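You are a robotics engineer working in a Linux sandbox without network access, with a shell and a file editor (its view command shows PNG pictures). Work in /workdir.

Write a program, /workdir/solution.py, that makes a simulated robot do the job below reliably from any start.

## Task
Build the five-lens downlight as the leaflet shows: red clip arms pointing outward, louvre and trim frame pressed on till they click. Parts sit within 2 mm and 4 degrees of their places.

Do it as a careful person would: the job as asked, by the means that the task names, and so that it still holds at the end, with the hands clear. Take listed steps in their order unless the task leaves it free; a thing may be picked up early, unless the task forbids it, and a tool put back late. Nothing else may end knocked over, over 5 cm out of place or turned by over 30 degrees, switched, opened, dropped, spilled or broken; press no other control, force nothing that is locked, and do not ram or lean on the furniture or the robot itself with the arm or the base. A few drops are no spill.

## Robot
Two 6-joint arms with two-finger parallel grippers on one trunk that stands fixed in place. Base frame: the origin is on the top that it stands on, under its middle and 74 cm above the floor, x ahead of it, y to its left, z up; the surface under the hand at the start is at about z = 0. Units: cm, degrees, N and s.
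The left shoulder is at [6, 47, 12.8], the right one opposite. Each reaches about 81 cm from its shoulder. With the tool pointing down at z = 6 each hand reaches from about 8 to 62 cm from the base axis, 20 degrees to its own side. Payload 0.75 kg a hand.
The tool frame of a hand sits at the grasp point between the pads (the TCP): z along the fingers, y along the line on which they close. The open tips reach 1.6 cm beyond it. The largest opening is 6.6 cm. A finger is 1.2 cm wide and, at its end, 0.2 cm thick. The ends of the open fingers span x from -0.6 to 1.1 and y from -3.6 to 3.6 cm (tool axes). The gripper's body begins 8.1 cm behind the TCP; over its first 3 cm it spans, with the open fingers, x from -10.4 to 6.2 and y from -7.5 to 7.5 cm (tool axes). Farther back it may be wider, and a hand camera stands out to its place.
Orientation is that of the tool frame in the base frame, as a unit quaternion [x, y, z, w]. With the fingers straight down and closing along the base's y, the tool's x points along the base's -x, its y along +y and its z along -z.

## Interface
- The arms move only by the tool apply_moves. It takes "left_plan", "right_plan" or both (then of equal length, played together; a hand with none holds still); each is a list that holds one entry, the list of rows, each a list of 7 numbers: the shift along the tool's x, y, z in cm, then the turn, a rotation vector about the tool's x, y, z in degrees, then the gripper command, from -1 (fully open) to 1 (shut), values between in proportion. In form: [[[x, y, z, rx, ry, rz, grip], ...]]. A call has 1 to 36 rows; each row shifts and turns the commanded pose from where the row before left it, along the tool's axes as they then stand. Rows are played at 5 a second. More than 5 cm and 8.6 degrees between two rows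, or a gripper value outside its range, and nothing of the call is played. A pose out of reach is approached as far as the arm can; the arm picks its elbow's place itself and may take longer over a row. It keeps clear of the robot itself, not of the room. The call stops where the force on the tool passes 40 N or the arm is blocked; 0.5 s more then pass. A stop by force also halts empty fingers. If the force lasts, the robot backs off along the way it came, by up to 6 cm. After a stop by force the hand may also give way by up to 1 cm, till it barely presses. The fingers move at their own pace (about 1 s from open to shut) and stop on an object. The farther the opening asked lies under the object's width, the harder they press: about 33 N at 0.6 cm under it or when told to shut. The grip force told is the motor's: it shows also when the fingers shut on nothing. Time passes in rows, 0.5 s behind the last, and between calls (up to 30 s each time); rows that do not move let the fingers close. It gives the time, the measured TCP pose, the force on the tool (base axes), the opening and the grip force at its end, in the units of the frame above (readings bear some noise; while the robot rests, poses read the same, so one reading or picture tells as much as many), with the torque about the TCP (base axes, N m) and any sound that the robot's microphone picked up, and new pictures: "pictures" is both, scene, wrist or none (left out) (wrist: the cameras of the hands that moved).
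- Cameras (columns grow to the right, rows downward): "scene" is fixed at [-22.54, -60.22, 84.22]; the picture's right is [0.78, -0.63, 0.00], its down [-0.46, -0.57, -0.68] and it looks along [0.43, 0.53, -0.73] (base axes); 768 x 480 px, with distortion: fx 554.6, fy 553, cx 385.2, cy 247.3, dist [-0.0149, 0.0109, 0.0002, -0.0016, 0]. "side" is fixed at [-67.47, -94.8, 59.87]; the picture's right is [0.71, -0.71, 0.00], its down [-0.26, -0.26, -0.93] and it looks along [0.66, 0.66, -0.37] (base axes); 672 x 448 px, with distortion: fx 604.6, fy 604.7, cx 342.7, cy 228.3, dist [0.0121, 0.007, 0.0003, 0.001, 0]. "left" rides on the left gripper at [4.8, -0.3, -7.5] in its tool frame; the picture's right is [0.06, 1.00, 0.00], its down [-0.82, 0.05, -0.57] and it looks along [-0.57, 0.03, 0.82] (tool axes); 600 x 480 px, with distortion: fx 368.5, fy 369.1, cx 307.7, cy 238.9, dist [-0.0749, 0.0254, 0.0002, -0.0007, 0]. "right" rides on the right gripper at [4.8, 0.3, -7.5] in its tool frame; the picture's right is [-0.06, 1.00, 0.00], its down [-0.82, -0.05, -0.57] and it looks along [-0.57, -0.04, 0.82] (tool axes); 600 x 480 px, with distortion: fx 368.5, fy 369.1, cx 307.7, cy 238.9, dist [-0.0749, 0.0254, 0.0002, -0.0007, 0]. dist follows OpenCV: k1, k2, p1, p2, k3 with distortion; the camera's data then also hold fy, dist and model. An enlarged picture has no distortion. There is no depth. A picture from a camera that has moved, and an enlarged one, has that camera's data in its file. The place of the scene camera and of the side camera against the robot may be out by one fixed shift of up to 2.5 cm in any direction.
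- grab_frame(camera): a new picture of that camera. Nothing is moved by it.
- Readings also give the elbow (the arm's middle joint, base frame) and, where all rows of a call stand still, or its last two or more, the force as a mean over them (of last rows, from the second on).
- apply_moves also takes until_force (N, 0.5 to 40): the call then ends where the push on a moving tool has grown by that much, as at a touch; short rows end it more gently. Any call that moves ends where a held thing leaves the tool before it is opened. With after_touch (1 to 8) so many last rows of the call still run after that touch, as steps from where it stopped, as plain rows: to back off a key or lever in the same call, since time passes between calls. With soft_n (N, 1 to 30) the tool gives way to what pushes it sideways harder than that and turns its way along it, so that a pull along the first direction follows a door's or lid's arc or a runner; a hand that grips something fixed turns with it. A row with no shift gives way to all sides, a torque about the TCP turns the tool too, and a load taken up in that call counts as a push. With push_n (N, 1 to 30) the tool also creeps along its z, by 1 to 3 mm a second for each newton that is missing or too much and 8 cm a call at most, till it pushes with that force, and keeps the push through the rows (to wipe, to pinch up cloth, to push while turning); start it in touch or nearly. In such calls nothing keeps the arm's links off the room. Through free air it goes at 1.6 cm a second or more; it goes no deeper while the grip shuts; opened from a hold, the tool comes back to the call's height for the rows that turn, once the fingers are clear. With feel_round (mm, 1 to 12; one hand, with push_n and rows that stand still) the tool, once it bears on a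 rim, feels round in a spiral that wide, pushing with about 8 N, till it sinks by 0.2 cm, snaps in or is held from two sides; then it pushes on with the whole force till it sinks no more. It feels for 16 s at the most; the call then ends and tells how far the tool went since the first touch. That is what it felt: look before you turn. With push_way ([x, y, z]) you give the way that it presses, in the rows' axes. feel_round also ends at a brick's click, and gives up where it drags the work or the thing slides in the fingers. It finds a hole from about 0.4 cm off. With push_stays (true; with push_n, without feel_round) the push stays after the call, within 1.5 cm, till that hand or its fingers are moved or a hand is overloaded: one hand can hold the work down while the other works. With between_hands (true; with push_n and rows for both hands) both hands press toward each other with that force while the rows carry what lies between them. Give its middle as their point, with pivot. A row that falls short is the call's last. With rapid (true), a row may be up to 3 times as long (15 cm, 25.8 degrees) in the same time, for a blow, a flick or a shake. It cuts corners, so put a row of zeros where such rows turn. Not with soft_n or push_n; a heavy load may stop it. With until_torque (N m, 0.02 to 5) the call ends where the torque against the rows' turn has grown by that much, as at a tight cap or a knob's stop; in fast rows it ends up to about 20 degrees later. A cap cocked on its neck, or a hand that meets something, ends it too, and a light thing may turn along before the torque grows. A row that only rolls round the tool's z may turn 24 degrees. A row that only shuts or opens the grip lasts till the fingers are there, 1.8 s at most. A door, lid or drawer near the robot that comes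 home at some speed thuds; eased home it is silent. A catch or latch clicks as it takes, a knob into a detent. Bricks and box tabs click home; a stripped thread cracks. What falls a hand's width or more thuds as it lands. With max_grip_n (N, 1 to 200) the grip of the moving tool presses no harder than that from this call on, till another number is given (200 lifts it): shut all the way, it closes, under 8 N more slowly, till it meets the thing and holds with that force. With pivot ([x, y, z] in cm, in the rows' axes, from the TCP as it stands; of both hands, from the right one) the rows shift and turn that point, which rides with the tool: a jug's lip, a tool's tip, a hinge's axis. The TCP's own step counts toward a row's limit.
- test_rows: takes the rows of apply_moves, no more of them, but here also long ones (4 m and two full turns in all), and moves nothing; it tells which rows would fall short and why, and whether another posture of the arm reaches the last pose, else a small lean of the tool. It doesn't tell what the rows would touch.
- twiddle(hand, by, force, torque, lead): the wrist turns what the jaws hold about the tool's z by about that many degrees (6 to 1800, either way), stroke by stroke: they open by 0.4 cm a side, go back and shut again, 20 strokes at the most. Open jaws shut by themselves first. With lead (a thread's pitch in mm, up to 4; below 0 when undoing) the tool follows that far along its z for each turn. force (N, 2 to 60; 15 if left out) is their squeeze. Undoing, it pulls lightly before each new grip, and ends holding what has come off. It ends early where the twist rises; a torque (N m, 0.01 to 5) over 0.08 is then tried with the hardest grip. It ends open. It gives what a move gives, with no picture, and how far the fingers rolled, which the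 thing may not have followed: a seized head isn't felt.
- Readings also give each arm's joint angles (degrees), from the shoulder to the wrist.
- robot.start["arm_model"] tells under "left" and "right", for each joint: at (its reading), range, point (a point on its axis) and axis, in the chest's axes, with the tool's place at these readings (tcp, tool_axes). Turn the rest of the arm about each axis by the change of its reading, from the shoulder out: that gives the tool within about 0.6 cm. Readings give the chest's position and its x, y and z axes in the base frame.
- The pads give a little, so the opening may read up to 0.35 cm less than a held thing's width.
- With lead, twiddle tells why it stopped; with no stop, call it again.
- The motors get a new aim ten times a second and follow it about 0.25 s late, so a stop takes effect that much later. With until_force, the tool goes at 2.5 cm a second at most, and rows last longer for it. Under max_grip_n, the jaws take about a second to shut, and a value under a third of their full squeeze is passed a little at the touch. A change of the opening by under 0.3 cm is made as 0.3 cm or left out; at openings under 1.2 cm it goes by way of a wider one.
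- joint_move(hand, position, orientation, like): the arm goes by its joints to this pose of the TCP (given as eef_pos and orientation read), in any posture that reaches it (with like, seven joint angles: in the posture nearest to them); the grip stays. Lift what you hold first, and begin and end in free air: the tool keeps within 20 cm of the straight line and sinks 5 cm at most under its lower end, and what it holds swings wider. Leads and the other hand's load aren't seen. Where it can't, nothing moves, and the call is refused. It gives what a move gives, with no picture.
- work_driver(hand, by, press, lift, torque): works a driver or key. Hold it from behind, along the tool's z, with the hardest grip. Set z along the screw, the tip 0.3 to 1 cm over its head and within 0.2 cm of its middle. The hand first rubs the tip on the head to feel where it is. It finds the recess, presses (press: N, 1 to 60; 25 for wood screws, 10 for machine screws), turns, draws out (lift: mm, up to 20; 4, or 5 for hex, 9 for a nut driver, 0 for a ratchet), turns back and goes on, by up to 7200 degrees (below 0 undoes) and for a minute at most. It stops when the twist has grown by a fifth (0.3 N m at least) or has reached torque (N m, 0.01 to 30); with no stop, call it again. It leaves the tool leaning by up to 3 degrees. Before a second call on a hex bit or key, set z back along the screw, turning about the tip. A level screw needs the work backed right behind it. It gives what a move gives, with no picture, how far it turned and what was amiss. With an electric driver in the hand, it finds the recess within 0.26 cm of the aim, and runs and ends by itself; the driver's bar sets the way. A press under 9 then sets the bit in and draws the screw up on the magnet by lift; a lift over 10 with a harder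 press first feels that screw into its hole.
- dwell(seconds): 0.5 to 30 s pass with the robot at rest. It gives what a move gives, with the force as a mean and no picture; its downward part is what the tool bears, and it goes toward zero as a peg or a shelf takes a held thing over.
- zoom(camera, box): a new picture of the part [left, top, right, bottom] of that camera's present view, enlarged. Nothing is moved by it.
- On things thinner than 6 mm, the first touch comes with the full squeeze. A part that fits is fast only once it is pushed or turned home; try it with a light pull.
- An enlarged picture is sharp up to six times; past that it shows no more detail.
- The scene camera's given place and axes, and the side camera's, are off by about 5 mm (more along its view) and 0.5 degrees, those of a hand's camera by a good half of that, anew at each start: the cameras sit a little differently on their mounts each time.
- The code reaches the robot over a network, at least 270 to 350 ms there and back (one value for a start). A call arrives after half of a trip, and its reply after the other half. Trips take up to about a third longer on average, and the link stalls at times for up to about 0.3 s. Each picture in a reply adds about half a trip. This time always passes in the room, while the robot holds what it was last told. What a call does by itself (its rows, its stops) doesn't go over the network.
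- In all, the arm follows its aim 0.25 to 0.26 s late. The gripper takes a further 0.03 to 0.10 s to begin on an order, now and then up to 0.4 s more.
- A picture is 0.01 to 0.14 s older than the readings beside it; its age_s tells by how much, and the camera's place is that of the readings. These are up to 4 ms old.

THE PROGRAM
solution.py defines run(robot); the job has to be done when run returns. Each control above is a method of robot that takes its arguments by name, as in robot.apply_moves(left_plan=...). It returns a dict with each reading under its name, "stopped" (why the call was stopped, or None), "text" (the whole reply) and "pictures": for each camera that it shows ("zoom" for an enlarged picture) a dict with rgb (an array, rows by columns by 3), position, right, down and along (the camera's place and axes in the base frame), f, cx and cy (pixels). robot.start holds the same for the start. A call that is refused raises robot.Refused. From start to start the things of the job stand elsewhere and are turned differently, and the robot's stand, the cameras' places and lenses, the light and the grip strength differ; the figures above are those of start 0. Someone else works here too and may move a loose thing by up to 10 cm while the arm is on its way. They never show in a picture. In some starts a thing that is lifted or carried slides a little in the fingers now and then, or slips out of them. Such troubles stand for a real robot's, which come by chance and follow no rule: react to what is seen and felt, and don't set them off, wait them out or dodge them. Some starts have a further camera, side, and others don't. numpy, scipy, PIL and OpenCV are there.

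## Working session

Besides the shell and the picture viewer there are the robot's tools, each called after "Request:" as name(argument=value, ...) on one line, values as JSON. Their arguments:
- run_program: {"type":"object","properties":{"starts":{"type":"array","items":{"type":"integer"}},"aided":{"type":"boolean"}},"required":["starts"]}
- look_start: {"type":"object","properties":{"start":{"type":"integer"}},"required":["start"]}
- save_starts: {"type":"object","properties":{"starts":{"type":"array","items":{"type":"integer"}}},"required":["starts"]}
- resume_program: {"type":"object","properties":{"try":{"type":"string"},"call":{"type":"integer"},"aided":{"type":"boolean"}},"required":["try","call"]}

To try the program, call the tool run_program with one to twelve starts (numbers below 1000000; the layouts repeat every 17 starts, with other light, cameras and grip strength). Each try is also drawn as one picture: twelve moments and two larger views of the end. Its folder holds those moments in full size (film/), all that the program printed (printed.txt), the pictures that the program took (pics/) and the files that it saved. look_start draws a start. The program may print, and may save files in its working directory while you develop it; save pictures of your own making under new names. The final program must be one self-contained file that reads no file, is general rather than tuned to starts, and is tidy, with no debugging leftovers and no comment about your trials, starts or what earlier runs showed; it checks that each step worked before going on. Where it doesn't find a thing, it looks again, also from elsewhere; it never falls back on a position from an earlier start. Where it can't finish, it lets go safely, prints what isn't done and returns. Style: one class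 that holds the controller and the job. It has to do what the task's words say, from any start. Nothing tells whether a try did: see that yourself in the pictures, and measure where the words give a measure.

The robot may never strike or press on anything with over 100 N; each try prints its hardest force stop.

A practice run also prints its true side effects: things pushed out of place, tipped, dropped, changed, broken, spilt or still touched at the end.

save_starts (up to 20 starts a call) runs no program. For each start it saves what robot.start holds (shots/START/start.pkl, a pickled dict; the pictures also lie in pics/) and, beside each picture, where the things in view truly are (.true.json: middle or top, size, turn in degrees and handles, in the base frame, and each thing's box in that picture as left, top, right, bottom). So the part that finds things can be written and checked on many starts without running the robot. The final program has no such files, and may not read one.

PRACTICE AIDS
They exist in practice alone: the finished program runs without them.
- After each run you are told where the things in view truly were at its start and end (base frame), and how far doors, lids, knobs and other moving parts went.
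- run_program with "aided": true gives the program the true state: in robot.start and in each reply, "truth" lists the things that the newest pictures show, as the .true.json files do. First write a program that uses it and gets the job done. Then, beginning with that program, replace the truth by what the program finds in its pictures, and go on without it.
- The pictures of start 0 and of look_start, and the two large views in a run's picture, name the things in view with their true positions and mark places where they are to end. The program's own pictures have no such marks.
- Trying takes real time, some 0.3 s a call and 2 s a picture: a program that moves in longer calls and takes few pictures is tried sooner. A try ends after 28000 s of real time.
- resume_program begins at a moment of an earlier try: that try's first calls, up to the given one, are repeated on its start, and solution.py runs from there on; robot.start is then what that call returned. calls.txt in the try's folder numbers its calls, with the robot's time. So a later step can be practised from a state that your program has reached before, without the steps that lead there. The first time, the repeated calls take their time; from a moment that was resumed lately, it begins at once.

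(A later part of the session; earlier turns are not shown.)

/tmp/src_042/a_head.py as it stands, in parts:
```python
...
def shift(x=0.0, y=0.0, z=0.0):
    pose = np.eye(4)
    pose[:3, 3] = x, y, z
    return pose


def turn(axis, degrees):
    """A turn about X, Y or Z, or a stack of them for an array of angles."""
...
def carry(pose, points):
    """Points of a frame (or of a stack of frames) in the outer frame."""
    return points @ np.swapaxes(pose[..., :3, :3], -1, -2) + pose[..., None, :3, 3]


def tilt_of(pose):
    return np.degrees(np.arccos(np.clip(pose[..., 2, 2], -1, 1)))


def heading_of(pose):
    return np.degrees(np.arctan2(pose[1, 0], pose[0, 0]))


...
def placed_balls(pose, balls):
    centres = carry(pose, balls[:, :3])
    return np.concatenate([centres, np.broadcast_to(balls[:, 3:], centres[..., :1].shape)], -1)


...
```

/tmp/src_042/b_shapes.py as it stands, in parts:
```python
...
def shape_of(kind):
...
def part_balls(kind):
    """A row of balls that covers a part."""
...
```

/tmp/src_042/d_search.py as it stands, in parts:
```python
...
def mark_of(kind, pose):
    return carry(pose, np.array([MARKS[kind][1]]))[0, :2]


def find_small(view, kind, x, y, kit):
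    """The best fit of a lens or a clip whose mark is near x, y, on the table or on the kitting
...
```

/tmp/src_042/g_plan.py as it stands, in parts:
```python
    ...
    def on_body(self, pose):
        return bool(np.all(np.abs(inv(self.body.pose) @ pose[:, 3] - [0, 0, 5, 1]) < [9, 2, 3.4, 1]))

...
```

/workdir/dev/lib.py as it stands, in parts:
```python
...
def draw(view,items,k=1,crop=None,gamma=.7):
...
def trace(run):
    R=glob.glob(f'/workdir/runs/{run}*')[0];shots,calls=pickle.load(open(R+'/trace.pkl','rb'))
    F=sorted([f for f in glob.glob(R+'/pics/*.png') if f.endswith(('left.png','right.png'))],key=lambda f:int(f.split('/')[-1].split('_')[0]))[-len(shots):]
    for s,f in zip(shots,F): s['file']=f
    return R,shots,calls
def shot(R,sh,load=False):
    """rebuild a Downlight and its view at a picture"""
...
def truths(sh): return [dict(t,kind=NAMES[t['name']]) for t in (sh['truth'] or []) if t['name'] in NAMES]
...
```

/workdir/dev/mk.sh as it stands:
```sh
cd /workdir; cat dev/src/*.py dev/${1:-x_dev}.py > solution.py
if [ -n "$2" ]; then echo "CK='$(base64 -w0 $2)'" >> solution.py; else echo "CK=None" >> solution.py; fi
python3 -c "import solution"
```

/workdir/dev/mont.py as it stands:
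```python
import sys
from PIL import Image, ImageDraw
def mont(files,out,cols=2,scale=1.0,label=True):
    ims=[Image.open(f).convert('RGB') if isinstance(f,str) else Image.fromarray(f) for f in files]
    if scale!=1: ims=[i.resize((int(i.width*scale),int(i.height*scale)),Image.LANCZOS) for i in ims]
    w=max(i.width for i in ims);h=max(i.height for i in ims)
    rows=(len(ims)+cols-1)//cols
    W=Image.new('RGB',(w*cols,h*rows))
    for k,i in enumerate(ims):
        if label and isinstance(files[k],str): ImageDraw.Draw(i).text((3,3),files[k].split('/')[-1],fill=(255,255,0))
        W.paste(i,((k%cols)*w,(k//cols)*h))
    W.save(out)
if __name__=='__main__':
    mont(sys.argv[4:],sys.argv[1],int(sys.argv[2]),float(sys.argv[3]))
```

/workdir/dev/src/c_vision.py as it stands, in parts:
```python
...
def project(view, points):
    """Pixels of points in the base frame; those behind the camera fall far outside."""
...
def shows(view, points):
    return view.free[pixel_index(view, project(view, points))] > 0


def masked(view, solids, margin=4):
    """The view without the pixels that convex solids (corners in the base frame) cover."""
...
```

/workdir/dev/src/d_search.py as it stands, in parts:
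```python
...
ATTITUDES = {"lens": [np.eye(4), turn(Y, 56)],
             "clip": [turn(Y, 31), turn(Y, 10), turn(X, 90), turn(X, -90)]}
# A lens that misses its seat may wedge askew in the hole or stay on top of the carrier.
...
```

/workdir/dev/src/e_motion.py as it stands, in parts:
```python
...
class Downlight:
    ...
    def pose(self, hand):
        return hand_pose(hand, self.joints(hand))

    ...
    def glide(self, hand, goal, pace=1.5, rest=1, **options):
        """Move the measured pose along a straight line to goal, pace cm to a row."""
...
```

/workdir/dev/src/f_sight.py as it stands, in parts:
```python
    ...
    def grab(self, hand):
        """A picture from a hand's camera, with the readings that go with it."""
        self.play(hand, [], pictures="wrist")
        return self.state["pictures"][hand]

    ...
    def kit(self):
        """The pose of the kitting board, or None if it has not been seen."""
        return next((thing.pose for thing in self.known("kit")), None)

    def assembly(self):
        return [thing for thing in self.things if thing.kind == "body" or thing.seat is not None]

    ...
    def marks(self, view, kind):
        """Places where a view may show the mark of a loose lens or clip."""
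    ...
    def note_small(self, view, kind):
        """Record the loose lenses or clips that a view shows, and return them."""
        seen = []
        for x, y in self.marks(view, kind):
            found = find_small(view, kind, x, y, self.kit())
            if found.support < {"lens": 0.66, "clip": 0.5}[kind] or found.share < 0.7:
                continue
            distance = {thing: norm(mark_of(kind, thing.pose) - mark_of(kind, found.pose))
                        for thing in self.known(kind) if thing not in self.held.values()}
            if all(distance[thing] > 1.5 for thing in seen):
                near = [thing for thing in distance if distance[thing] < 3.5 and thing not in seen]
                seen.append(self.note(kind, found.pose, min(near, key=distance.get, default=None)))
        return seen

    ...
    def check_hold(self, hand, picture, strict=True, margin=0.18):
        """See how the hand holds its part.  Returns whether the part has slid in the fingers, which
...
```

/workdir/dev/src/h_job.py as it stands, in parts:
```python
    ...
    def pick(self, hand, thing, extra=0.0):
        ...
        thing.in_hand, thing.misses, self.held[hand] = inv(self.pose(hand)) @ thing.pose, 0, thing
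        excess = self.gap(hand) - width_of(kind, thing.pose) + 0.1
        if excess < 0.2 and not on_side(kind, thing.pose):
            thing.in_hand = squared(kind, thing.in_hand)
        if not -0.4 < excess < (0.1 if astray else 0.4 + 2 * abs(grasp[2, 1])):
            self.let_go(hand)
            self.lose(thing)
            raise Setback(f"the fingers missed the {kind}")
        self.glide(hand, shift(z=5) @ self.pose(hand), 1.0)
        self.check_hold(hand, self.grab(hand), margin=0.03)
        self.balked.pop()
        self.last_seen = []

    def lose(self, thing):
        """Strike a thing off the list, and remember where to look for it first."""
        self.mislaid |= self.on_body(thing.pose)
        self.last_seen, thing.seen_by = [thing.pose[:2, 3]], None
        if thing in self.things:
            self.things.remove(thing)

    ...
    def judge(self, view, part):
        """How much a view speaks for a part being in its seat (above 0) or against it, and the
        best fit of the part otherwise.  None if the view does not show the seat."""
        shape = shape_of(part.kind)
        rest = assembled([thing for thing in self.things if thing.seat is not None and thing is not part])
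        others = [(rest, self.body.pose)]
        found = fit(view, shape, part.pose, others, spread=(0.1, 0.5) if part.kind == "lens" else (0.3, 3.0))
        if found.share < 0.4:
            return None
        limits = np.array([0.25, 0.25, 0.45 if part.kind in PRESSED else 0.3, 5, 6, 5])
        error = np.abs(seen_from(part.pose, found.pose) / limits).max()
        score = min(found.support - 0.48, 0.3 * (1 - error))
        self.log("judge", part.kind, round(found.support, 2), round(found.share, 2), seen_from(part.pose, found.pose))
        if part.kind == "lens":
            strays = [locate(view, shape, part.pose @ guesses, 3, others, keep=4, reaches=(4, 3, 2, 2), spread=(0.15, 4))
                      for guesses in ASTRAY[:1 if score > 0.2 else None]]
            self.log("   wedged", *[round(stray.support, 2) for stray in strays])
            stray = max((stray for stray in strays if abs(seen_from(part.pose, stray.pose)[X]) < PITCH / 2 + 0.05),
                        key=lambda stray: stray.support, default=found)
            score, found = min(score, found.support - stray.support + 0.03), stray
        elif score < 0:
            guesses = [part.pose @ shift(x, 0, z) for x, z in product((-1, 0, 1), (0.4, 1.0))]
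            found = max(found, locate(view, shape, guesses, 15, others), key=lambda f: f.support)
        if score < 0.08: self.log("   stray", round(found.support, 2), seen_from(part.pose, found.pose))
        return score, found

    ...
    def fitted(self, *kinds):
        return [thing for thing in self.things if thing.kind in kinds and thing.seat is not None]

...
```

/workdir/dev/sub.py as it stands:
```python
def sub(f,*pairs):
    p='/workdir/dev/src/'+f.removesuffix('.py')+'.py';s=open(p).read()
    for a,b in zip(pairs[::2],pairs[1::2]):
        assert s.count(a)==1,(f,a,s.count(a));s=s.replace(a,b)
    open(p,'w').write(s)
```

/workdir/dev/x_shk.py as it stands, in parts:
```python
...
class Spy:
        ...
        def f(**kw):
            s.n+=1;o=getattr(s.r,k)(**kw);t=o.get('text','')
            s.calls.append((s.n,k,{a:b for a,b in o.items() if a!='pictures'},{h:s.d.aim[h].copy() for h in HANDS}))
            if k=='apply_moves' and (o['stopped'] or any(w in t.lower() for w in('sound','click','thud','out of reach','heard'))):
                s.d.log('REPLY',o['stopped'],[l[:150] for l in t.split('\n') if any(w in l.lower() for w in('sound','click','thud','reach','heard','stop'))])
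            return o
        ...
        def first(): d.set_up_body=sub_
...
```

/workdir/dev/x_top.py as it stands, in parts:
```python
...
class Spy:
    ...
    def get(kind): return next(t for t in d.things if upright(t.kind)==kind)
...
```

Request:
resume_program(try="042_start136", call=902, aided=true)

```text
start 136: the program ran to its end; ended at 3205 s after 734 calls; force stops 1, the hardest at 40 N; side effects: none; picture: runs/043_start136/film.png
truly, at the start (base frame, cm): narrow downlight body middle [19.3, -1.9, 1.4], turned -176.0 degrees; wide led board middle [21.5, 24.2, 1.7], turned -90.0 degrees; lens carrier middle [-2.5, -23.9, 0.7], turned 152.0 degrees; cone lens middle [33.3, 24.7, 0.8], turned -153.0 degrees; cone lens middle [7.9, 21.8, 0.8], turned -21.0 degrees; cone lens middle [14.9, 16.2, 1.4], turned 179.0 degrees; cone lens middle [9.2, 16.6, 0.8], turned -97.0 degrees; cone lens middle [35.4, -5.0, 0.8], turned -3.0 degrees; spring clip middle [31.1, 44.5, 0.3], turned 49.0 degrees; spring clip middle [30.6, 14.2, 1.1], turned 173.0 degrees; glare louvre middle [9.2, -9.7, 1.3], turned -2.0 degrees; trim frame middle [25.9, -16.0, 0.6], turned -78.0 degrees; kitting board middle [21.5, 24.2, 1.0], turned -90.0 degrees
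truly, at the end (base frame, cm): narrow downlight body middle [31.3, 2.9, 1.4], turned 45.0 degrees; wide led board middle [31.3, 3.0, 2.0], turned -135.0 degrees; lens carrier middle [31.3, 2.9, 2.7], turned 46.0 degrees; cone lens middle [33.2, 4.8, 3.1], turned 8.0 degrees; cone lens middle [31.2, 2.9, 3.1], turned 28.0 degrees; cone lens middle [35.1, 6.8, 3.1], turned 36.0 degrees; cone lens middle [29.3, 1.0, 3.1], turned -51.0 degrees; cone lens middle [27.5, -0.9, 3.1], turned 127.0 degrees; spring clip middle [25.0, -4.4, 1.3], turned -137.0 degrees; spring clip middle [37.9, 9.6, 2.0], turned 45.0 degrees; glare louvre middle [31.3, 2.9, 4.1], turned -134.0 degrees; trim frame middle [27.7, -21.6, 0.6], turned 104.0 degrees; kitting board middle [21.5, 24.2, 1.0], turned -90.0 degrees
Setback: a clip does not sit right.
Setback: the clip is not where it was.
Setback: the clip is not where it was.
Setback: no clip was found.
Setback: the clip is not where it was.
Setback: the clip is not where it was.
Setback: no clip was found.
Setback: the fingers are blocked beside the clip.
Setback: no clip was found.
Setback: the clip is not where it was.
Not done: clip, trim
```

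```bash
cd /workdir; grep -v refit runs/043_start136/log.txt | cut -c1-170 | head -90;python3 - <<'E'
exec(open('dev/lib.py').read())
R,S,C=trace('043_start136')
last=None
for sh in S:
    t=[(x['kind'],x['centre'],x['yaw'],x.get('tilt')) for x in truths(sh) if x['kind'] in('clip','body')]
    if t!=last: print(sh['n'],t)
    last=t
E
```

```text
0 1584s == add trim
4 1590s inspect 0.67
4 1590s judge trim 0.37 0.97 [-0.    0.02  0.01  3.32 -0.07  0.89]
4 1590s    stray 0.37 [-0.    0.02  0.01  3.45 -0.14  0.86]
7 1598s inspect 0.75
7 1598s judge trim 0.38 0.77 [ 0.    0.02 -0.    3.7   0.46  0.25]
7 1598s    stray 0.41 [ 0.11 -0.27  0.55 -0.05 -0.6  -0.19]
10 1605s fetch trim right 4.7 [ 27.02 -11.83   0.19]
14 1613s grasp [  0.14   0.     0.27   0.   -10.     0.  ]
16 1621s   track trim 0.82 [ 0.02  0.05 -0.   -0.63 -0.01  0.08]
19 1625s   track trim 0.81 [-0.05  0.02 -0.03 -0.86 -0.06 -0.07]
27 1636s   hold 0.74 0.81 [ 0.07  0.04 -0.02  0.57  0.38 -0.04]
27 1636s in hand [  0.3   -0.04   0.15  -0.57 -11.09   0.09] 5.3
30 1642s inspect 0.67
30 1642s judge clip 0.09 1.0 [-0.21  0.02 -0.13 -0.03  0.1  -0.33]
30 1642s    stray 0.39 [-0.69  0.13 -1.44  1.8   0.59 -2.64]
30 1642s judge clip 0.77 1.0 [ 0.07  0.01 -0.21  0.73  4.83 -0.1 ]
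30 1642s    stray 0.77 [ 0.07  0.01 -0.21  0.73  4.83 -0.1 ]
33 1648s inspect 0.72
38 1660s inspect 0.61
38 1660s judge clip 0.15 1.0 [-0.1  -0.1  -0.1   0.46  0.42 -1.48]
38 1660s    stray 0.54 [-1.96 -0.58  0.31  1.69 -0.18 -2.55]
38 1660s judge clip 0.75 1.0 [ 0.06 -0.14  0.03 -0.7   2.47 -0.5 ]
38 1660s SETBACK a clip does not sit right
41 1668s   hold 0.73 0.73 [-0.   -0.   -0.    0.   -0.01 -0.02]
52 1685s == add clip
52 1685s fetch clip left 2.1 [26.31 -1.75  2.97]
57 1695s   track clip 0.28 [-0.39  0.06 -1.51 -0.24  0.19  3.04]
57 1695s SETBACK the clip is not where it was
57 1695s == add clip
60 1704s inspect 0.62
60 1704s judge clip 0.16 1.0 [-0.09  0.03 -0.05  0.23  0.28 -1.36]
60 1704s    stray 0.53 [-2.17 -0.6   0.95  1.18  2.89 -4.14]
63 1709s inspect 0.67
63 1709s judge clip 0.16 1.0 [-0.05 -0.01  0.01  0.81  0.08 -1.68]
63 1709s    stray 0.41 [-1.35 -0.19 -0.42  0.49  0.03 -1.21]
132 1874s inspect 0.62
132 1874s judge clip 0.13 1.0 [-0.11  0.01 -0.08 -0.3   0.24 -0.36]
132 1874s    stray 0.52 [-2.06 -0.58  0.55  1.27  0.42 -3.26]
135 1880s inspect 0.67
135 1880s judge clip 0.17 1.0 [-0.06  0.08  0.04  0.54  0.06 -1.47]
135 1880s    stray 0.34 [-1.49 -0.19 -0.14  0.99  0.18 -0.7 ]
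135 1880s fetch clip left 2.1 [26.46 -1.62  3.24]
138 1887s   track clip 0.24 [-0.22  0.21 -1.65  0.15  0.27  1.25]
138 1887s SETBACK the clip is not where it was
138 1887s == add clip
141 1896s inspect 0.61
141 1896s judge clip 0.14 1.0 [-0.08  0.05 -0.07 -0.37  0.43 -1.28]
141 1896s    stray 0.55 [-1.99 -0.57  0.45  1.25  0.11 -2.72]
144 1900s inspect 0.68
144 1900s judge clip 0.18 1.0 [-0.06 -0.1  -0.02  0.26 -0.13 -0.75]
144 1900s    stray 0.35 [-1.39 -0.11 -0.33  0.22 -0.08  0.15]
213 2060s inspect 0.61
213 2060s judge clip 0.16 1.0 [-0.1   0.03 -0.06  0.2   0.51 -1.55]
213 2060s    stray 0.47 [-2.36 -0.75  1.09  1.5   1.21 -3.23]
216 2065s inspect 0.66
216 2065s judge clip 0.15 1.0 [-0.03  0.08 -0.01  0.24  0.43 -2.72]
216 2065s    stray 0.37 [-1.3  -0.11 -0.51  0.74  0.41 -2.12]
216 2065s SETBACK no clip was found
216 2065s == add clip
286 2225s inspect 0.62
286 2225s judge clip 0.16 1.0 [-0.1   0.04 -0.05  0.09  0.37 -1.26]
286 2225s    stray 0.55 [-2.12 -0.58  0.66  1.24  0.35 -2.75]
289 2231s inspect 0.67
289 2231s judge clip 0.16 1.0 [-0.06  0.06  0.02  0.49  0.21 -2.22]
289 2231s    stray 0.43 [-2.06 -0.62  0.9   0.13 -0.93 -0.87]
289 2231s fetch clip left 2.0 [26.48 -1.5   3.25]
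292 2239s   track clip 0.4 [-0.49  1.18 -2.01 -0.03  0.47  3.18]
292 2239s SETBACK the clip is not where it was
320 2304s == add clip
323 2311s inspect 0.62
323 2311s judge clip 0.13 1.0 [-0.06  0.03 -0.06 -0.33  0.13 -0.55]
323 2311s    stray 0.51 [-1.45 -0.32 -0.42  1.01 -0.25 -1.9 ]
326 2317s inspect 0.68
326 2317s judge clip 0.15 1.0 [-0.04  0.06  0.    0.24  0.02 -0.91]
326 2317s    stray 0.5 [-1.98 -0.51  0.77  0.38 -0.15 -1.84]
395 2479s inspect 0.62
395 2479s judge clip 0.12 1.0 [-0.1  -0.02 -0.08  0.22  0.24 -0.63]
395 2479s    stray 0.57 [-2.05 -0.58  0.49  1.64 -0.16 -2.48]
398 2484s inspect 0.67
398 2484s judge clip 0.19 1.0 [-0.08 -0.12  0.02  0.96 -0.5  -1.39]
398 2484s    stray 0.45 [-2.04 -0.53  0.92 -0.21  0.42 -2.08]
398 2484s fetch clip right 0.4 [26.64 -1.69  3.12]
403 2496s   track body 0.78 [ 0.01  0.84 -0.05 -0.51  0.02 -0.01]
406 2503s   track clip 0.4 [ 0.05  0.41 -2.04 -0.27  0.47  1.32]
406 2503s SETBACK the clip is not where it was
406 2503s == add clip
409 2511s inspect 0.61
409 2511s judge clip 0.09 1.0 [-0.05 -0.05 -0.01  0.16  0.04  0.03]
409 2511s    stray 0.38 [-0.51  0.02 -1.97  1.39  0.58 -2.48]
4 [('body', [30.9, 2.5, 1.4], 46.0, 0), ('clip', [24.4, -4.3, 2.1], -134.0, 4), ('clip', [37.5, 9.4, 2.0], 46.0, 3)]
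27 [('body', [30.9, 2.5, 1.4], 46.0, 0), ('clip', [24.9, -4.6, 1.3], -138.0, 60), ('clip', [37.5, 9.4, 2.0], 46.0, 3)]
564 [('body', [31.1, 2.8, 1.4], 46.0, 0), ('clip', [25.0, -4.5, 1.3], -137.0, 60), ('clip', [37.7, 9.6, 2.0], 46.0, 4)]
572 [('body', [31.3, 2.9, 1.4], 45.0, 0), ('clip', [25.0, -4.4, 1.3], -137.0, 60), ('clip', [37.9, 9.6, 2.0], 45.0, 3)]
```

```bash
cd /workdir && python3 - <<'E'
exec(open('dev/sub.py').read())
sub('d_search','''[turn(Y, 31), turn(Y, 10), turn(X, 90), turn(X, -90)]''','''[turn(Y, 31), turn(Y, 10), turn(Y, 58), turn(X, 90), turn(X, -90)]''')
sub('h_job','''        self.glide(hand, shift(z=5) @ self.pose(hand), 1.0)
        self.check_hold(hand, self.grab(hand), margin=0.03)
''','''        self.lift(hand)
        self.check_hold(hand, self.grab(hand), margin=0.03)
''','''    def lose(self, thing):
''','''    def lift(self, hand):
        """Lift the part that has just been gripped.  If it lies under a clip's arm, draw it out first."""
        part = self.held[hand]
        balls = placed_balls(part.pose, part_balls(part.kind))
        for clip in self.fitted("clip") if part is not self.body and not self.on_body(part.pose) else ():
            if (norm(balls[:, :2] - mark_of("clip", clip.pose), axis=1) - balls[:, 3]).min() < 1.2:
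                self.glide(hand, shift(*4.5 * clip.pose[:2, X], 0.3) @ self.pose(hand), 0.5)
        self.glide(hand, shift(z=5) @ self.pose(hand), 1.0)

    def lose(self, thing):
''')
E
python3 - <<'E'
exec(open('dev/lib.py').read())
R,S,C=trace('043_start136');ims=[]
for sh in S:
    if 52<sh['n']<135:
        d,v,p=shot(R,sh)
        v0=v
        v=masked(v,[carry(t.pose,shape_of(t.kind).corners) for t in d.assembly()],2)
        if not shows(v0,np.array([[24,-5.5,.5]]))[0]: continue
        M=[m for m in d.marks(v,'clip') if norm(m-[24.5,-5])<4]
        F=[find_small(v,'clip',*m,d.kit()) for m in M]
        print(sh['n'],sh['hand'],v.camera[:3,3],M,[(round(f.support,2),round(f.share,2),f.pose[:3,3],round(tilt_of(f.pose)),round(heading_of(f.pose))) for f in F])
        u=project(v,np.array([24.5,-5,1.]));a=np.maximum(u-60,0).astype(int)
        ims.append(cv2.resize(draw(v,[(shape_of('clip'),f.pose) for f in F],3)[a[1]*3:a[1]*3+360,a[0]*3:a[0]*3+360],(360,360)))
mont(ims,'v/a.png',5,1)
E
```

```text
60 left [25.71  6.49 19.79] [] []
63 left [25.79  5.44 20.38] [] []
68 right [30.44 -6.23 32.89] [array([23.4, -5.1])] [(np.float64(0.59), np.float64(0.68), array([24.85, -3.98,  2.36]), 59, -140)]
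89 left [19.78  0.56 31.93] [array([23.7, -6. ])] [(np.float64(0.64), np.float64(0.88), array([25.02, -4.9 ,  2.38]), 60, -138)]
118 right [18.53 -8.87 32.94] [array([23.4, -5.1])] [(np.float64(0.65), np.float64(0.66), array([24.86, -4.02,  2.46]), 60, -138)]
127 right [ 13.94 -23.98  29.1 ] [array([23.4, -5.1])] [(np.float64(0.8), np.float64(0.37), array([24.94, -3.66,  2.22]), 60, -138)]
132 left [26.01  7.06 20.23] [] []
```

View /workdir/v/a.png

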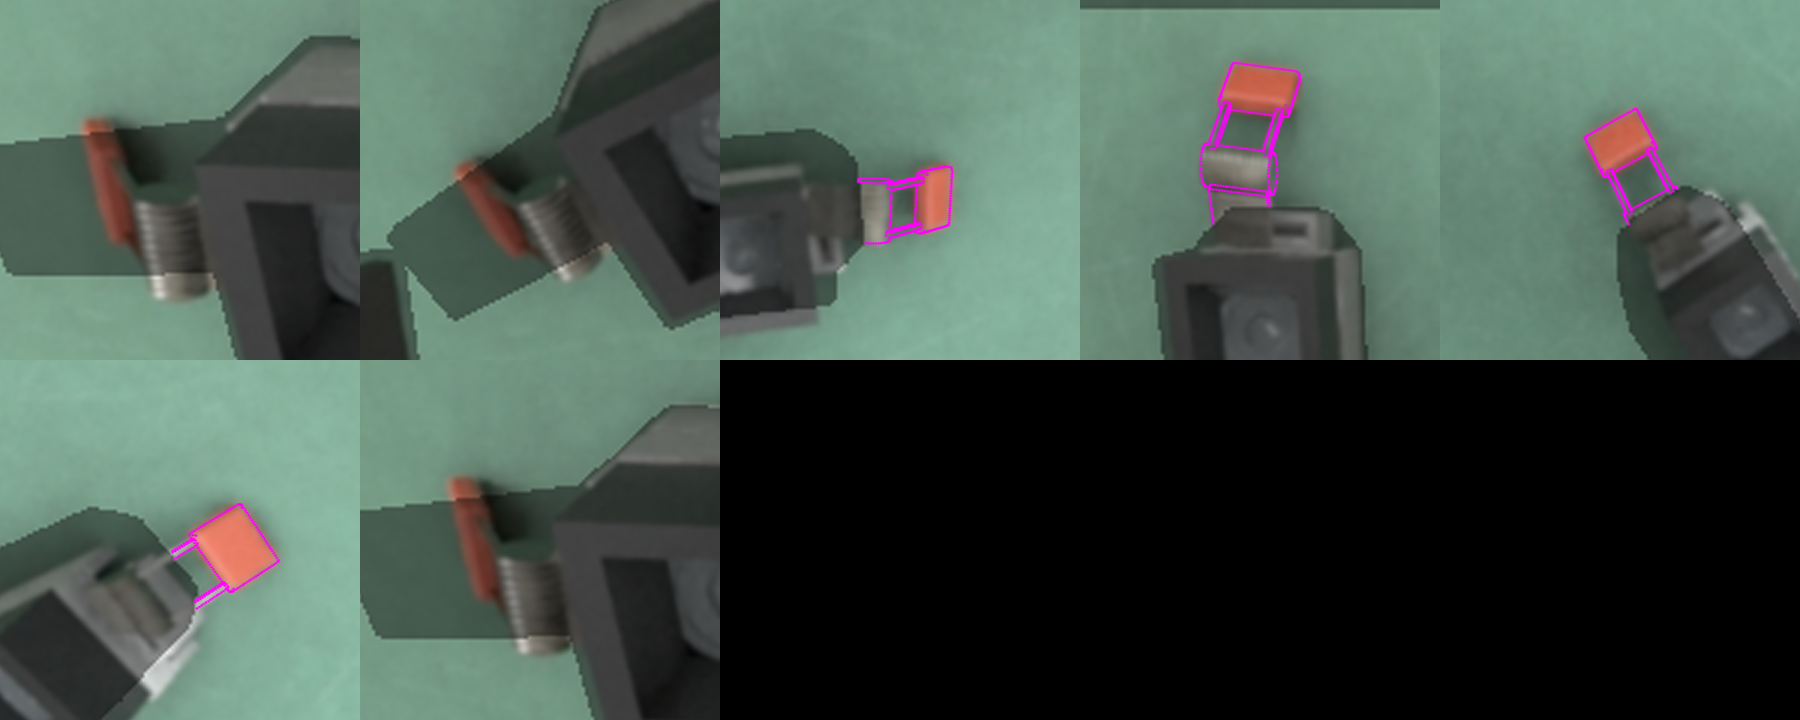

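```bash
cd /workdir && python3 - <<'E'
exec(open('dev/sub.py').read())
sub('f_sight','''            if found.support < {"lens": 0.66, "clip": 0.5}[kind] or found.share < 0.7:
''','''            support, share = {"lens": (0.66, 0.7), "clip": (0.5, 0.6)}[kind]
            if found.support < support or found.share < share:
''')
sub('h_job','''            guesses = [part.pose @ shift(x, 0, z) for x, z in product((-1, 0, 1), (0.4, 1.0))]
''','''            slides = (0,) if part.kind == "clip" else (-1, 0, 1)
            guesses = [part.pose @ shift(x, 0, z) for x, z in product(slides, (0.4, 1.0))]
''')
E
sh dev/mk.sh x_shk runs/042_start136/ck_902.pkl
```

```text
(no output)
```

Request:
resume_program(try="042_start136", call=902, aided=true)

```text
start 136: the program ran to its end; ended at 2042 s after 249 calls; force stops 0; side effects: none; picture: runs/044_start136/film.png
truly, at the start (base frame, cm): narrow downlight body middle [19.3, -1.9, 1.4], turned -176.0 degrees; wide led board middle [21.5, 24.2, 1.7], turned -90.0 degrees; lens carrier middle [-2.5, -23.9, 0.7], turned 152.0 degrees; cone lens middle [33.3, 24.7, 0.8], turned -153.0 degrees; cone lens middle [7.9, 21.8, 0.8], turned -21.0 degrees; cone lens middle [14.9, 16.2, 1.4], turned 179.0 degrees; cone lens middle [9.2, 16.6, 0.8], turned -97.0 degrees; cone lens middle [35.4, -5.0, 0.8], turned -3.0 degrees; spring clip middle [31.1, 44.5, 0.3], turned 49.0 degrees; spring clip middle [30.6, 14.2, 1.1], turned 173.0 degrees; glare louvre middle [9.2, -9.7, 1.3], turned -2.0 degrees; trim frame middle [25.9, -16.0, 0.6], turned -78.0 degrees; kitting board middle [21.5, 24.2, 1.0], turned -90.0 degrees
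truly, at the end (base frame, cm): narrow downlight body middle [30.9, 2.5, 1.4], turned 46.0 degrees; lens carrier middle [30.9, 2.5, 2.7], turned 47.0 degrees; cone lens middle [32.7, 4.4, 3.1], turned 20.0 degrees; cone lens middle [30.9, 2.5, 3.1], turned 38.0 degrees; cone lens middle [34.6, 6.4, 3.1], turned 37.0 degrees; cone lens middle [29.0, 0.6, 3.1], turned -50.0 degrees; cone lens middle [27.1, -1.4, 3.1], turned 124.0 degrees; spring clip middle [24.3, -4.3, 2.0], turned -134.0 degrees; spring clip middle [37.4, 9.3, 2.0], turned 46.0 degrees; glare louvre middle [30.9, 2.5, 4.1], turned -133.0 degrees; trim frame middle [30.9, 2.5, 5.1], turned -133.0 degrees; kitting board middle [21.5, 24.2, 1.0], turned -90.0 degrees
Setback: a clip does not sit right.
The downlight is built.
```

```bash
cd /workdir; grep -v "refit\| press " runs/044_start136/log.txt | cut -c1-170 | head -120;python3 - <<'E'
exec(open('dev/lib.py').read())
R,S,C=trace('044_start136')
last=None
for sh in S[:12]:
    t=[(x['kind'],x['centre'],x['yaw'],x.get('tilt')) for x in truths(sh) if x['kind'] in('clip','body','trim')]
    if t!=last: print(sh['n'],t,[ (t['kind'],t['pose'][:3,3].round(1)) for t in sh['things'] if t['kind'] in ('clip','trim')])
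    last=t
E
```

```text
0 1584s == add trim
4 1590s inspect 0.67
4 1590s judge trim 0.38 0.97 [-0.01  0.02  0.03  3.21 -0.09  0.89]
4 1590s    stray 0.38 [-0.01  0.02  0.03  3.21 -0.09  0.89]
7 1597s inspect 0.75
7 1597s judge trim 0.38 0.77 [0.02 0.01 0.02 3.8  0.69 0.34]
7 1597s    stray 0.41 [ 0.12 -0.26  0.54  0.01 -0.67 -0.22]
10 1604s fetch trim right 4.8 [ 27.03 -11.86   0.19]
14 1610s grasp [  0.14   0.     0.27   0.   -10.     0.  ]
16 1616s   track trim 0.85 [ 0.04  0.07 -0.04 -0.17  0.11 -0.07]
20 1622s   track trim 0.82 [-0.05 -0.   -0.01 -0.6  -0.12 -0.01]
26 1630s   hold 0.72 0.8 [ 0.04  0.03 -0.04  0.4   0.18 -0.  ]
26 1630s in hand [  0.12  -0.03   0.16  -0.4  -10.78   0.04] 5.3
29 1636s inspect 0.7
29 1636s judge clip 0.1 1.0 [-0.03 -0.04  0.07 -0.18 -1.23 -0.59]
29 1636s    stray 0.26 [ 1.57 -1.38 -1.56  1.32  2.58  3.58]
29 1636s judge clip 0.8 1.0 [ 0.09  0.01 -0.18  0.99  4.46 -0.26]
29 1636s    stray 0.8 [ 0.09  0.01 -0.18  0.99  4.46 -0.26]
32 1641s inspect 0.71
37 1653s inspect 0.63
37 1653s judge clip 0.13 1.0 [ 0.09 -0.09  0.02 -0.32 -0.39  0.03]
37 1653s    stray 0.39 [-0.06 -0.38  0.19  1.03  4.01 -8.57]
37 1653s judge clip 0.73 1.0 [ 0.07 -0.13  0.04 -0.77  2.34 -0.28]
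37 1653s SETBACK a clip does not sit right
40 1661s   hold 0.73 0.73 [-0.   -0.   -0.    0.    0.   -0.02]
52 1679s == add clip
57 1688s inspect 0.63
57 1688s judge clip 0.13 1.0 [ 0.11 -0.14  0.   -0.36 -0.25 -0.01]
57 1688s    stray 0.41 [-0.12 -0.43  0.23 -0.2   3.57 -8.19]
60 1693s inspect 0.68
60 1693s judge clip 0.16 1.0 [ 0.1  -0.21  0.   -0.27 -0.03 -0.46]
60 1693s    stray 0.43 [ 0.63 -0.51  0.42  4.33  3.01 -8.43]
65 1704s fetch clip right 61.0 [24.24 -2.88  1.56]
68 1712s   track clip 0.49 [-0.98  0.39  1.51  0.54  0.25 -0.31]
69 1712s grasp [  0.24   0.    -0.43   0.   -15.     0.  ]
71 1718s   track clip 0.53 [-0.04 -0.1  -0.05 -0.73  0.51  2.62]
73 1720s   track clip 0.52 [ 0.02 -0.01 -0.03 -0.52 -0.13  0.07]
81 1732s   hold 0.13 0.61 [-0.08 -0.15  0.14  0.46  1.96 -0.14]
81 1732s in hand [  0.65   0.15  -0.66  -0.44 -17.15   0.2 ] 1.67
84 1740s   hold 0.5 0.5 [ 0.    0.    0.    0.   -0.   -0.01]
97 1761s fetch clip right 4.7 [30.96 -6.01  1.25]
100 1765s   track body 0.8 [ 0.25  0.64  0.01 -0.67 -0.47  1.61]
104 1774s grasp [  0.12   0.    -0.45   0.     0.   180.  ]
106 1779s   track clip 0.74 [ 0.    0.    0.03  0.24 -0.16  0.2 ]
109 1783s   track clip 0.75 [-0.01 -0.    0.01 -0.04  0.14 -0.08]
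117 1795s   hold 0.56 0.73 [-0.   -0.02 -0.   -0.49 -0.16  1.06]
117 1795s in hand [  0.2    0.02  -0.58  -0.24  -0.76 178.93] 1.49
121 1807s   hold 0.7 0.7 [ 0.   -0.    0.    0.   -0.01 -0.01]
121 1807s   track body 0.79 [ 0.15  0.02 -0.03 -0.32 -0.09  0.21]
123 1811s   hold 0.7 0.7 [ 0.   -0.    0.    0.01 -0.01 -0.01]
123 1811s   track body 0.76 [ 0.06  0.01  0.03 -0.23 -0.02  0.14]
125 1815s   hold 0.69 0.69 [-0.   -0.    0.    0.01 -0.   -0.01]
125 1815s   track body 0.7 [ 0.05  0.04  0.05  0.44  0.12 -0.16]
125 1815s two sides [ 0.05  0.04  0.05  0.44  0.12 -0.16]
135 1830s   hold 0.67 0.67 [-0.   -0.    0.    0.01 -0.   -0.02]
135 1830s entry [-0.01  0.02 -1.67 -0.06  0.06  0.16]
141 1838s   hold 0.66 0.66 [-0.01 -0.01 -0.    0.01  0.02 -0.03]
141 1838s lowered [-0.02 -0.12  1.17  0.07 -0.05  0.2 ]
147 1850s inspect 0.64
147 1850s judge clip 0.7 1.0 [ 0.03 -0.02  0.    0.82  3.31 -1.36]
147 1850s judge clip 0.71 1.0 [ 0.05 -0.05  0.07 -0.19  2.69  0.91]
150 1856s inspect 0.67
155 1869s inspect 0.67
158 1875s inspect 0.66
158 1875s judge lens 0.75 1.0 [-0.02  0.02 -0.02 -0.   -0.    0.  ]
158 1875s    wedged 0.39
158 1875s == add trim
158 1875s fetch trim right 4.3 [ 27.4  -20.98  -0.02]
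163 1888s   track body 0.72 [ 0.3   0.78 -0.05 -0.18  0.08  1.51]
167 1895s grasp [  0.14   0.     0.27   0.   -10.     0.  ]
171 1903s   track trim 0.86 [-0.02  0.04 -0.05 -0.24 -0.02  0.15]
174 1907s   track trim 0.82 [ 0.02  0.05 -0.01 -0.08 -0.05  0.03]
179 1915s   hold 0.75 0.78 [ 0.03  0.03 -0.01  0.3   0.32 -0.01]
179 1915s in hand [  0.38  -0.03   0.18  -0.3  -10.78   0.04] 5.3
182 1922s   hold 0.74 0.74 [-0.   -0.   -0.    0.01  0.02 -0.02]
182 1922s   track body 0.73 [ 0.47  0.06  0.    0.59 -0.73 -0.27]
184 1926s   hold 0.72 0.72 [-0.   -0.   -0.    0.    0.01 -0.  ]
184 1926s   track body 0.69 [ 0.04 -0.03  0.08 -0.92 -0.34  0.68]
186 1930s   hold 0.76 0.76 [-0.    0.    0.   -0.    0.    0.01]
186 1930s   track body 0.63 [-0.08 -0.16 -0.12 -0.86 -0.13 -0.93]
186 1930s two sides [-0.08 -0.16 -0.12 -0.86 -0.13 -0.93]
197 1946s   hold 0.77 0.77 [-0.   -0.   -0.    0.    0.01 -0.  ]
197 1946s entry [-0.03 -0.   -1.38  0.16  0.25 -0.13]
205 1956s   hold 0.54 0.83 [-0.05 -0.    0.02  0.05  0.54  0.17]
205 1956s lowered [-0.01  0.02  0.13 -0.24  0.49  0.14]
211 1969s inspect 0.69
211 1969s judge trim 0.59 0.97 [ 0.02  0.05  0.25 -1.04 -0.07  0.78]
216 1983s   track body 0.53 [-0.57 -0.47  0.29 -0.04  0.18 -1.4 ]
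219 1990s   track body 0.65 [-0.02 -0.22  0.06 -0.94 -0.33  0.58]
225 1998s   track body 0.63 [ 0.02 -0.01 -0.05 -0.   -0.04  0.01]
239 2016s REPLY None ['heard: snap']
244 2028s inspect 0.63
244 2028s judge trim 0.68 0.96 [-0.01  0.05  0.12 -0.12 -0.25  0.82]
247 2035s inspect 0.57
247 2035s judge clip 0.65 1.0 [ 0.03 -0.13 -0.04  0.75  1.92  0.44]
247 2035s judge clip 0.79 1.0 [ 0.06  0.01 -0.11 -0.34  4.23 -0.77]
249 2042s cpu 62
4 [('body', [30.9, 2.5, 1.4], 46.0, 0), ('clip', [24.4, -4.3, 2.1], -134.0, 4), ('clip', [37.5, 9.4, 2.0], 46.0, 3), ('trim', [27.2, -12.4, 0.6], -96.0, 0)] [('clip', array([25.1, -2.8,  2.7])), ('clip', array([35.8,  8.9,  2.4])), ('trim', array([30.5,  3. ,  4.4]))]
26 [('body', [30.9, 2.5, 1.4], 46.0, 0), ('clip', [24.1, -4.5, 2.3], -133.0, 36), ('clip', [37.5, 9.4, 2.0], 46.0, 3), ('trim', [27.2, -12.4, 5.6], -96.0, 0)] [('clip', array([25.3, -2.9,  2.6])), ('clip', array([35.8,  9. ,  2.5])), ('trim', array([ 27.2, -11.8,  -0. ]))]
29 [('body', [30.9, 2.5, 1.4], 46.0, 0), ('clip', [24.1, -4.5, 2.3], -133.0, 36), ('clip', [37.5, 9.4, 2.0], 46.0, 3), ('trim', [31.3, 1.5, 12.6], -43.0, 18)] [('clip', array([25.3, -2.9,  2.6])), ('clip', array([35.8,  9. ,  2.5])), ('trim', array([ 27.2, -11.8,  -0. ]))]
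32 [('body', [30.9, 2.5, 1.4], 46.0, 0), ('clip', [24.1, -4.5, 2.3], -133.0, 36), ('clip', [37.5, 9.4, 2.0], 46.0, 3), ('trim', [31.6, 1.2, 11.6], -74.0, 17)] [('clip', array([25.4, -2.8,  2.4])), ('clip', array([36.1,  8.9,  2.7])), ('trim', array([ 27.2, -11.8,  -0. ]))]
37 [('body', [30.9, 2.5, 1.4], 46.0, 0), ('clip', [24.1, -4.5, 2.3], -133.0, 36), ('clip', [37.5, 9.4, 2.0], 46.0, 3), ('trim', [31.7, -47.3, 21.9], 180.0, 9)] [('clip', array([25.4, -2.8,  2.7])), ('clip', array([36.1,  9. ,  2.6])), ('trim', array([ 27.2, -11.8,  -0. ]))]
40 [('body', [30.9, 2.5, 1.4], 46.0, 0), ('clip', [24.1, -4.5, 2.3], -133.0, 36), ('clip', [37.5, 9.4, 2.0], 46.0, 3), ('trim', [27.9, -21.8, 7.3], 74.0, 1)] [('clip', array([36.3,  8. ,  2.5])), ('trim', array([ 27.2, -11.8,  -0. ]))]
57 [('body', [30.9, 2.5, 1.4], 46.0, 0), ('clip', [24.1, -4.5, 2.3], -133.0, 36), ('clip', [37.5, 9.4, 2.0], 46.0, 3), ('trim', [27.6, -21.7, 0.6], 74.0, 0)] [('clip', array([36.3,  8. ,  2.5])), ('trim', array([ 27.8, -21.1,  -0. ])), ('clip', array([25.4, -3.6,  2.7]))]
```

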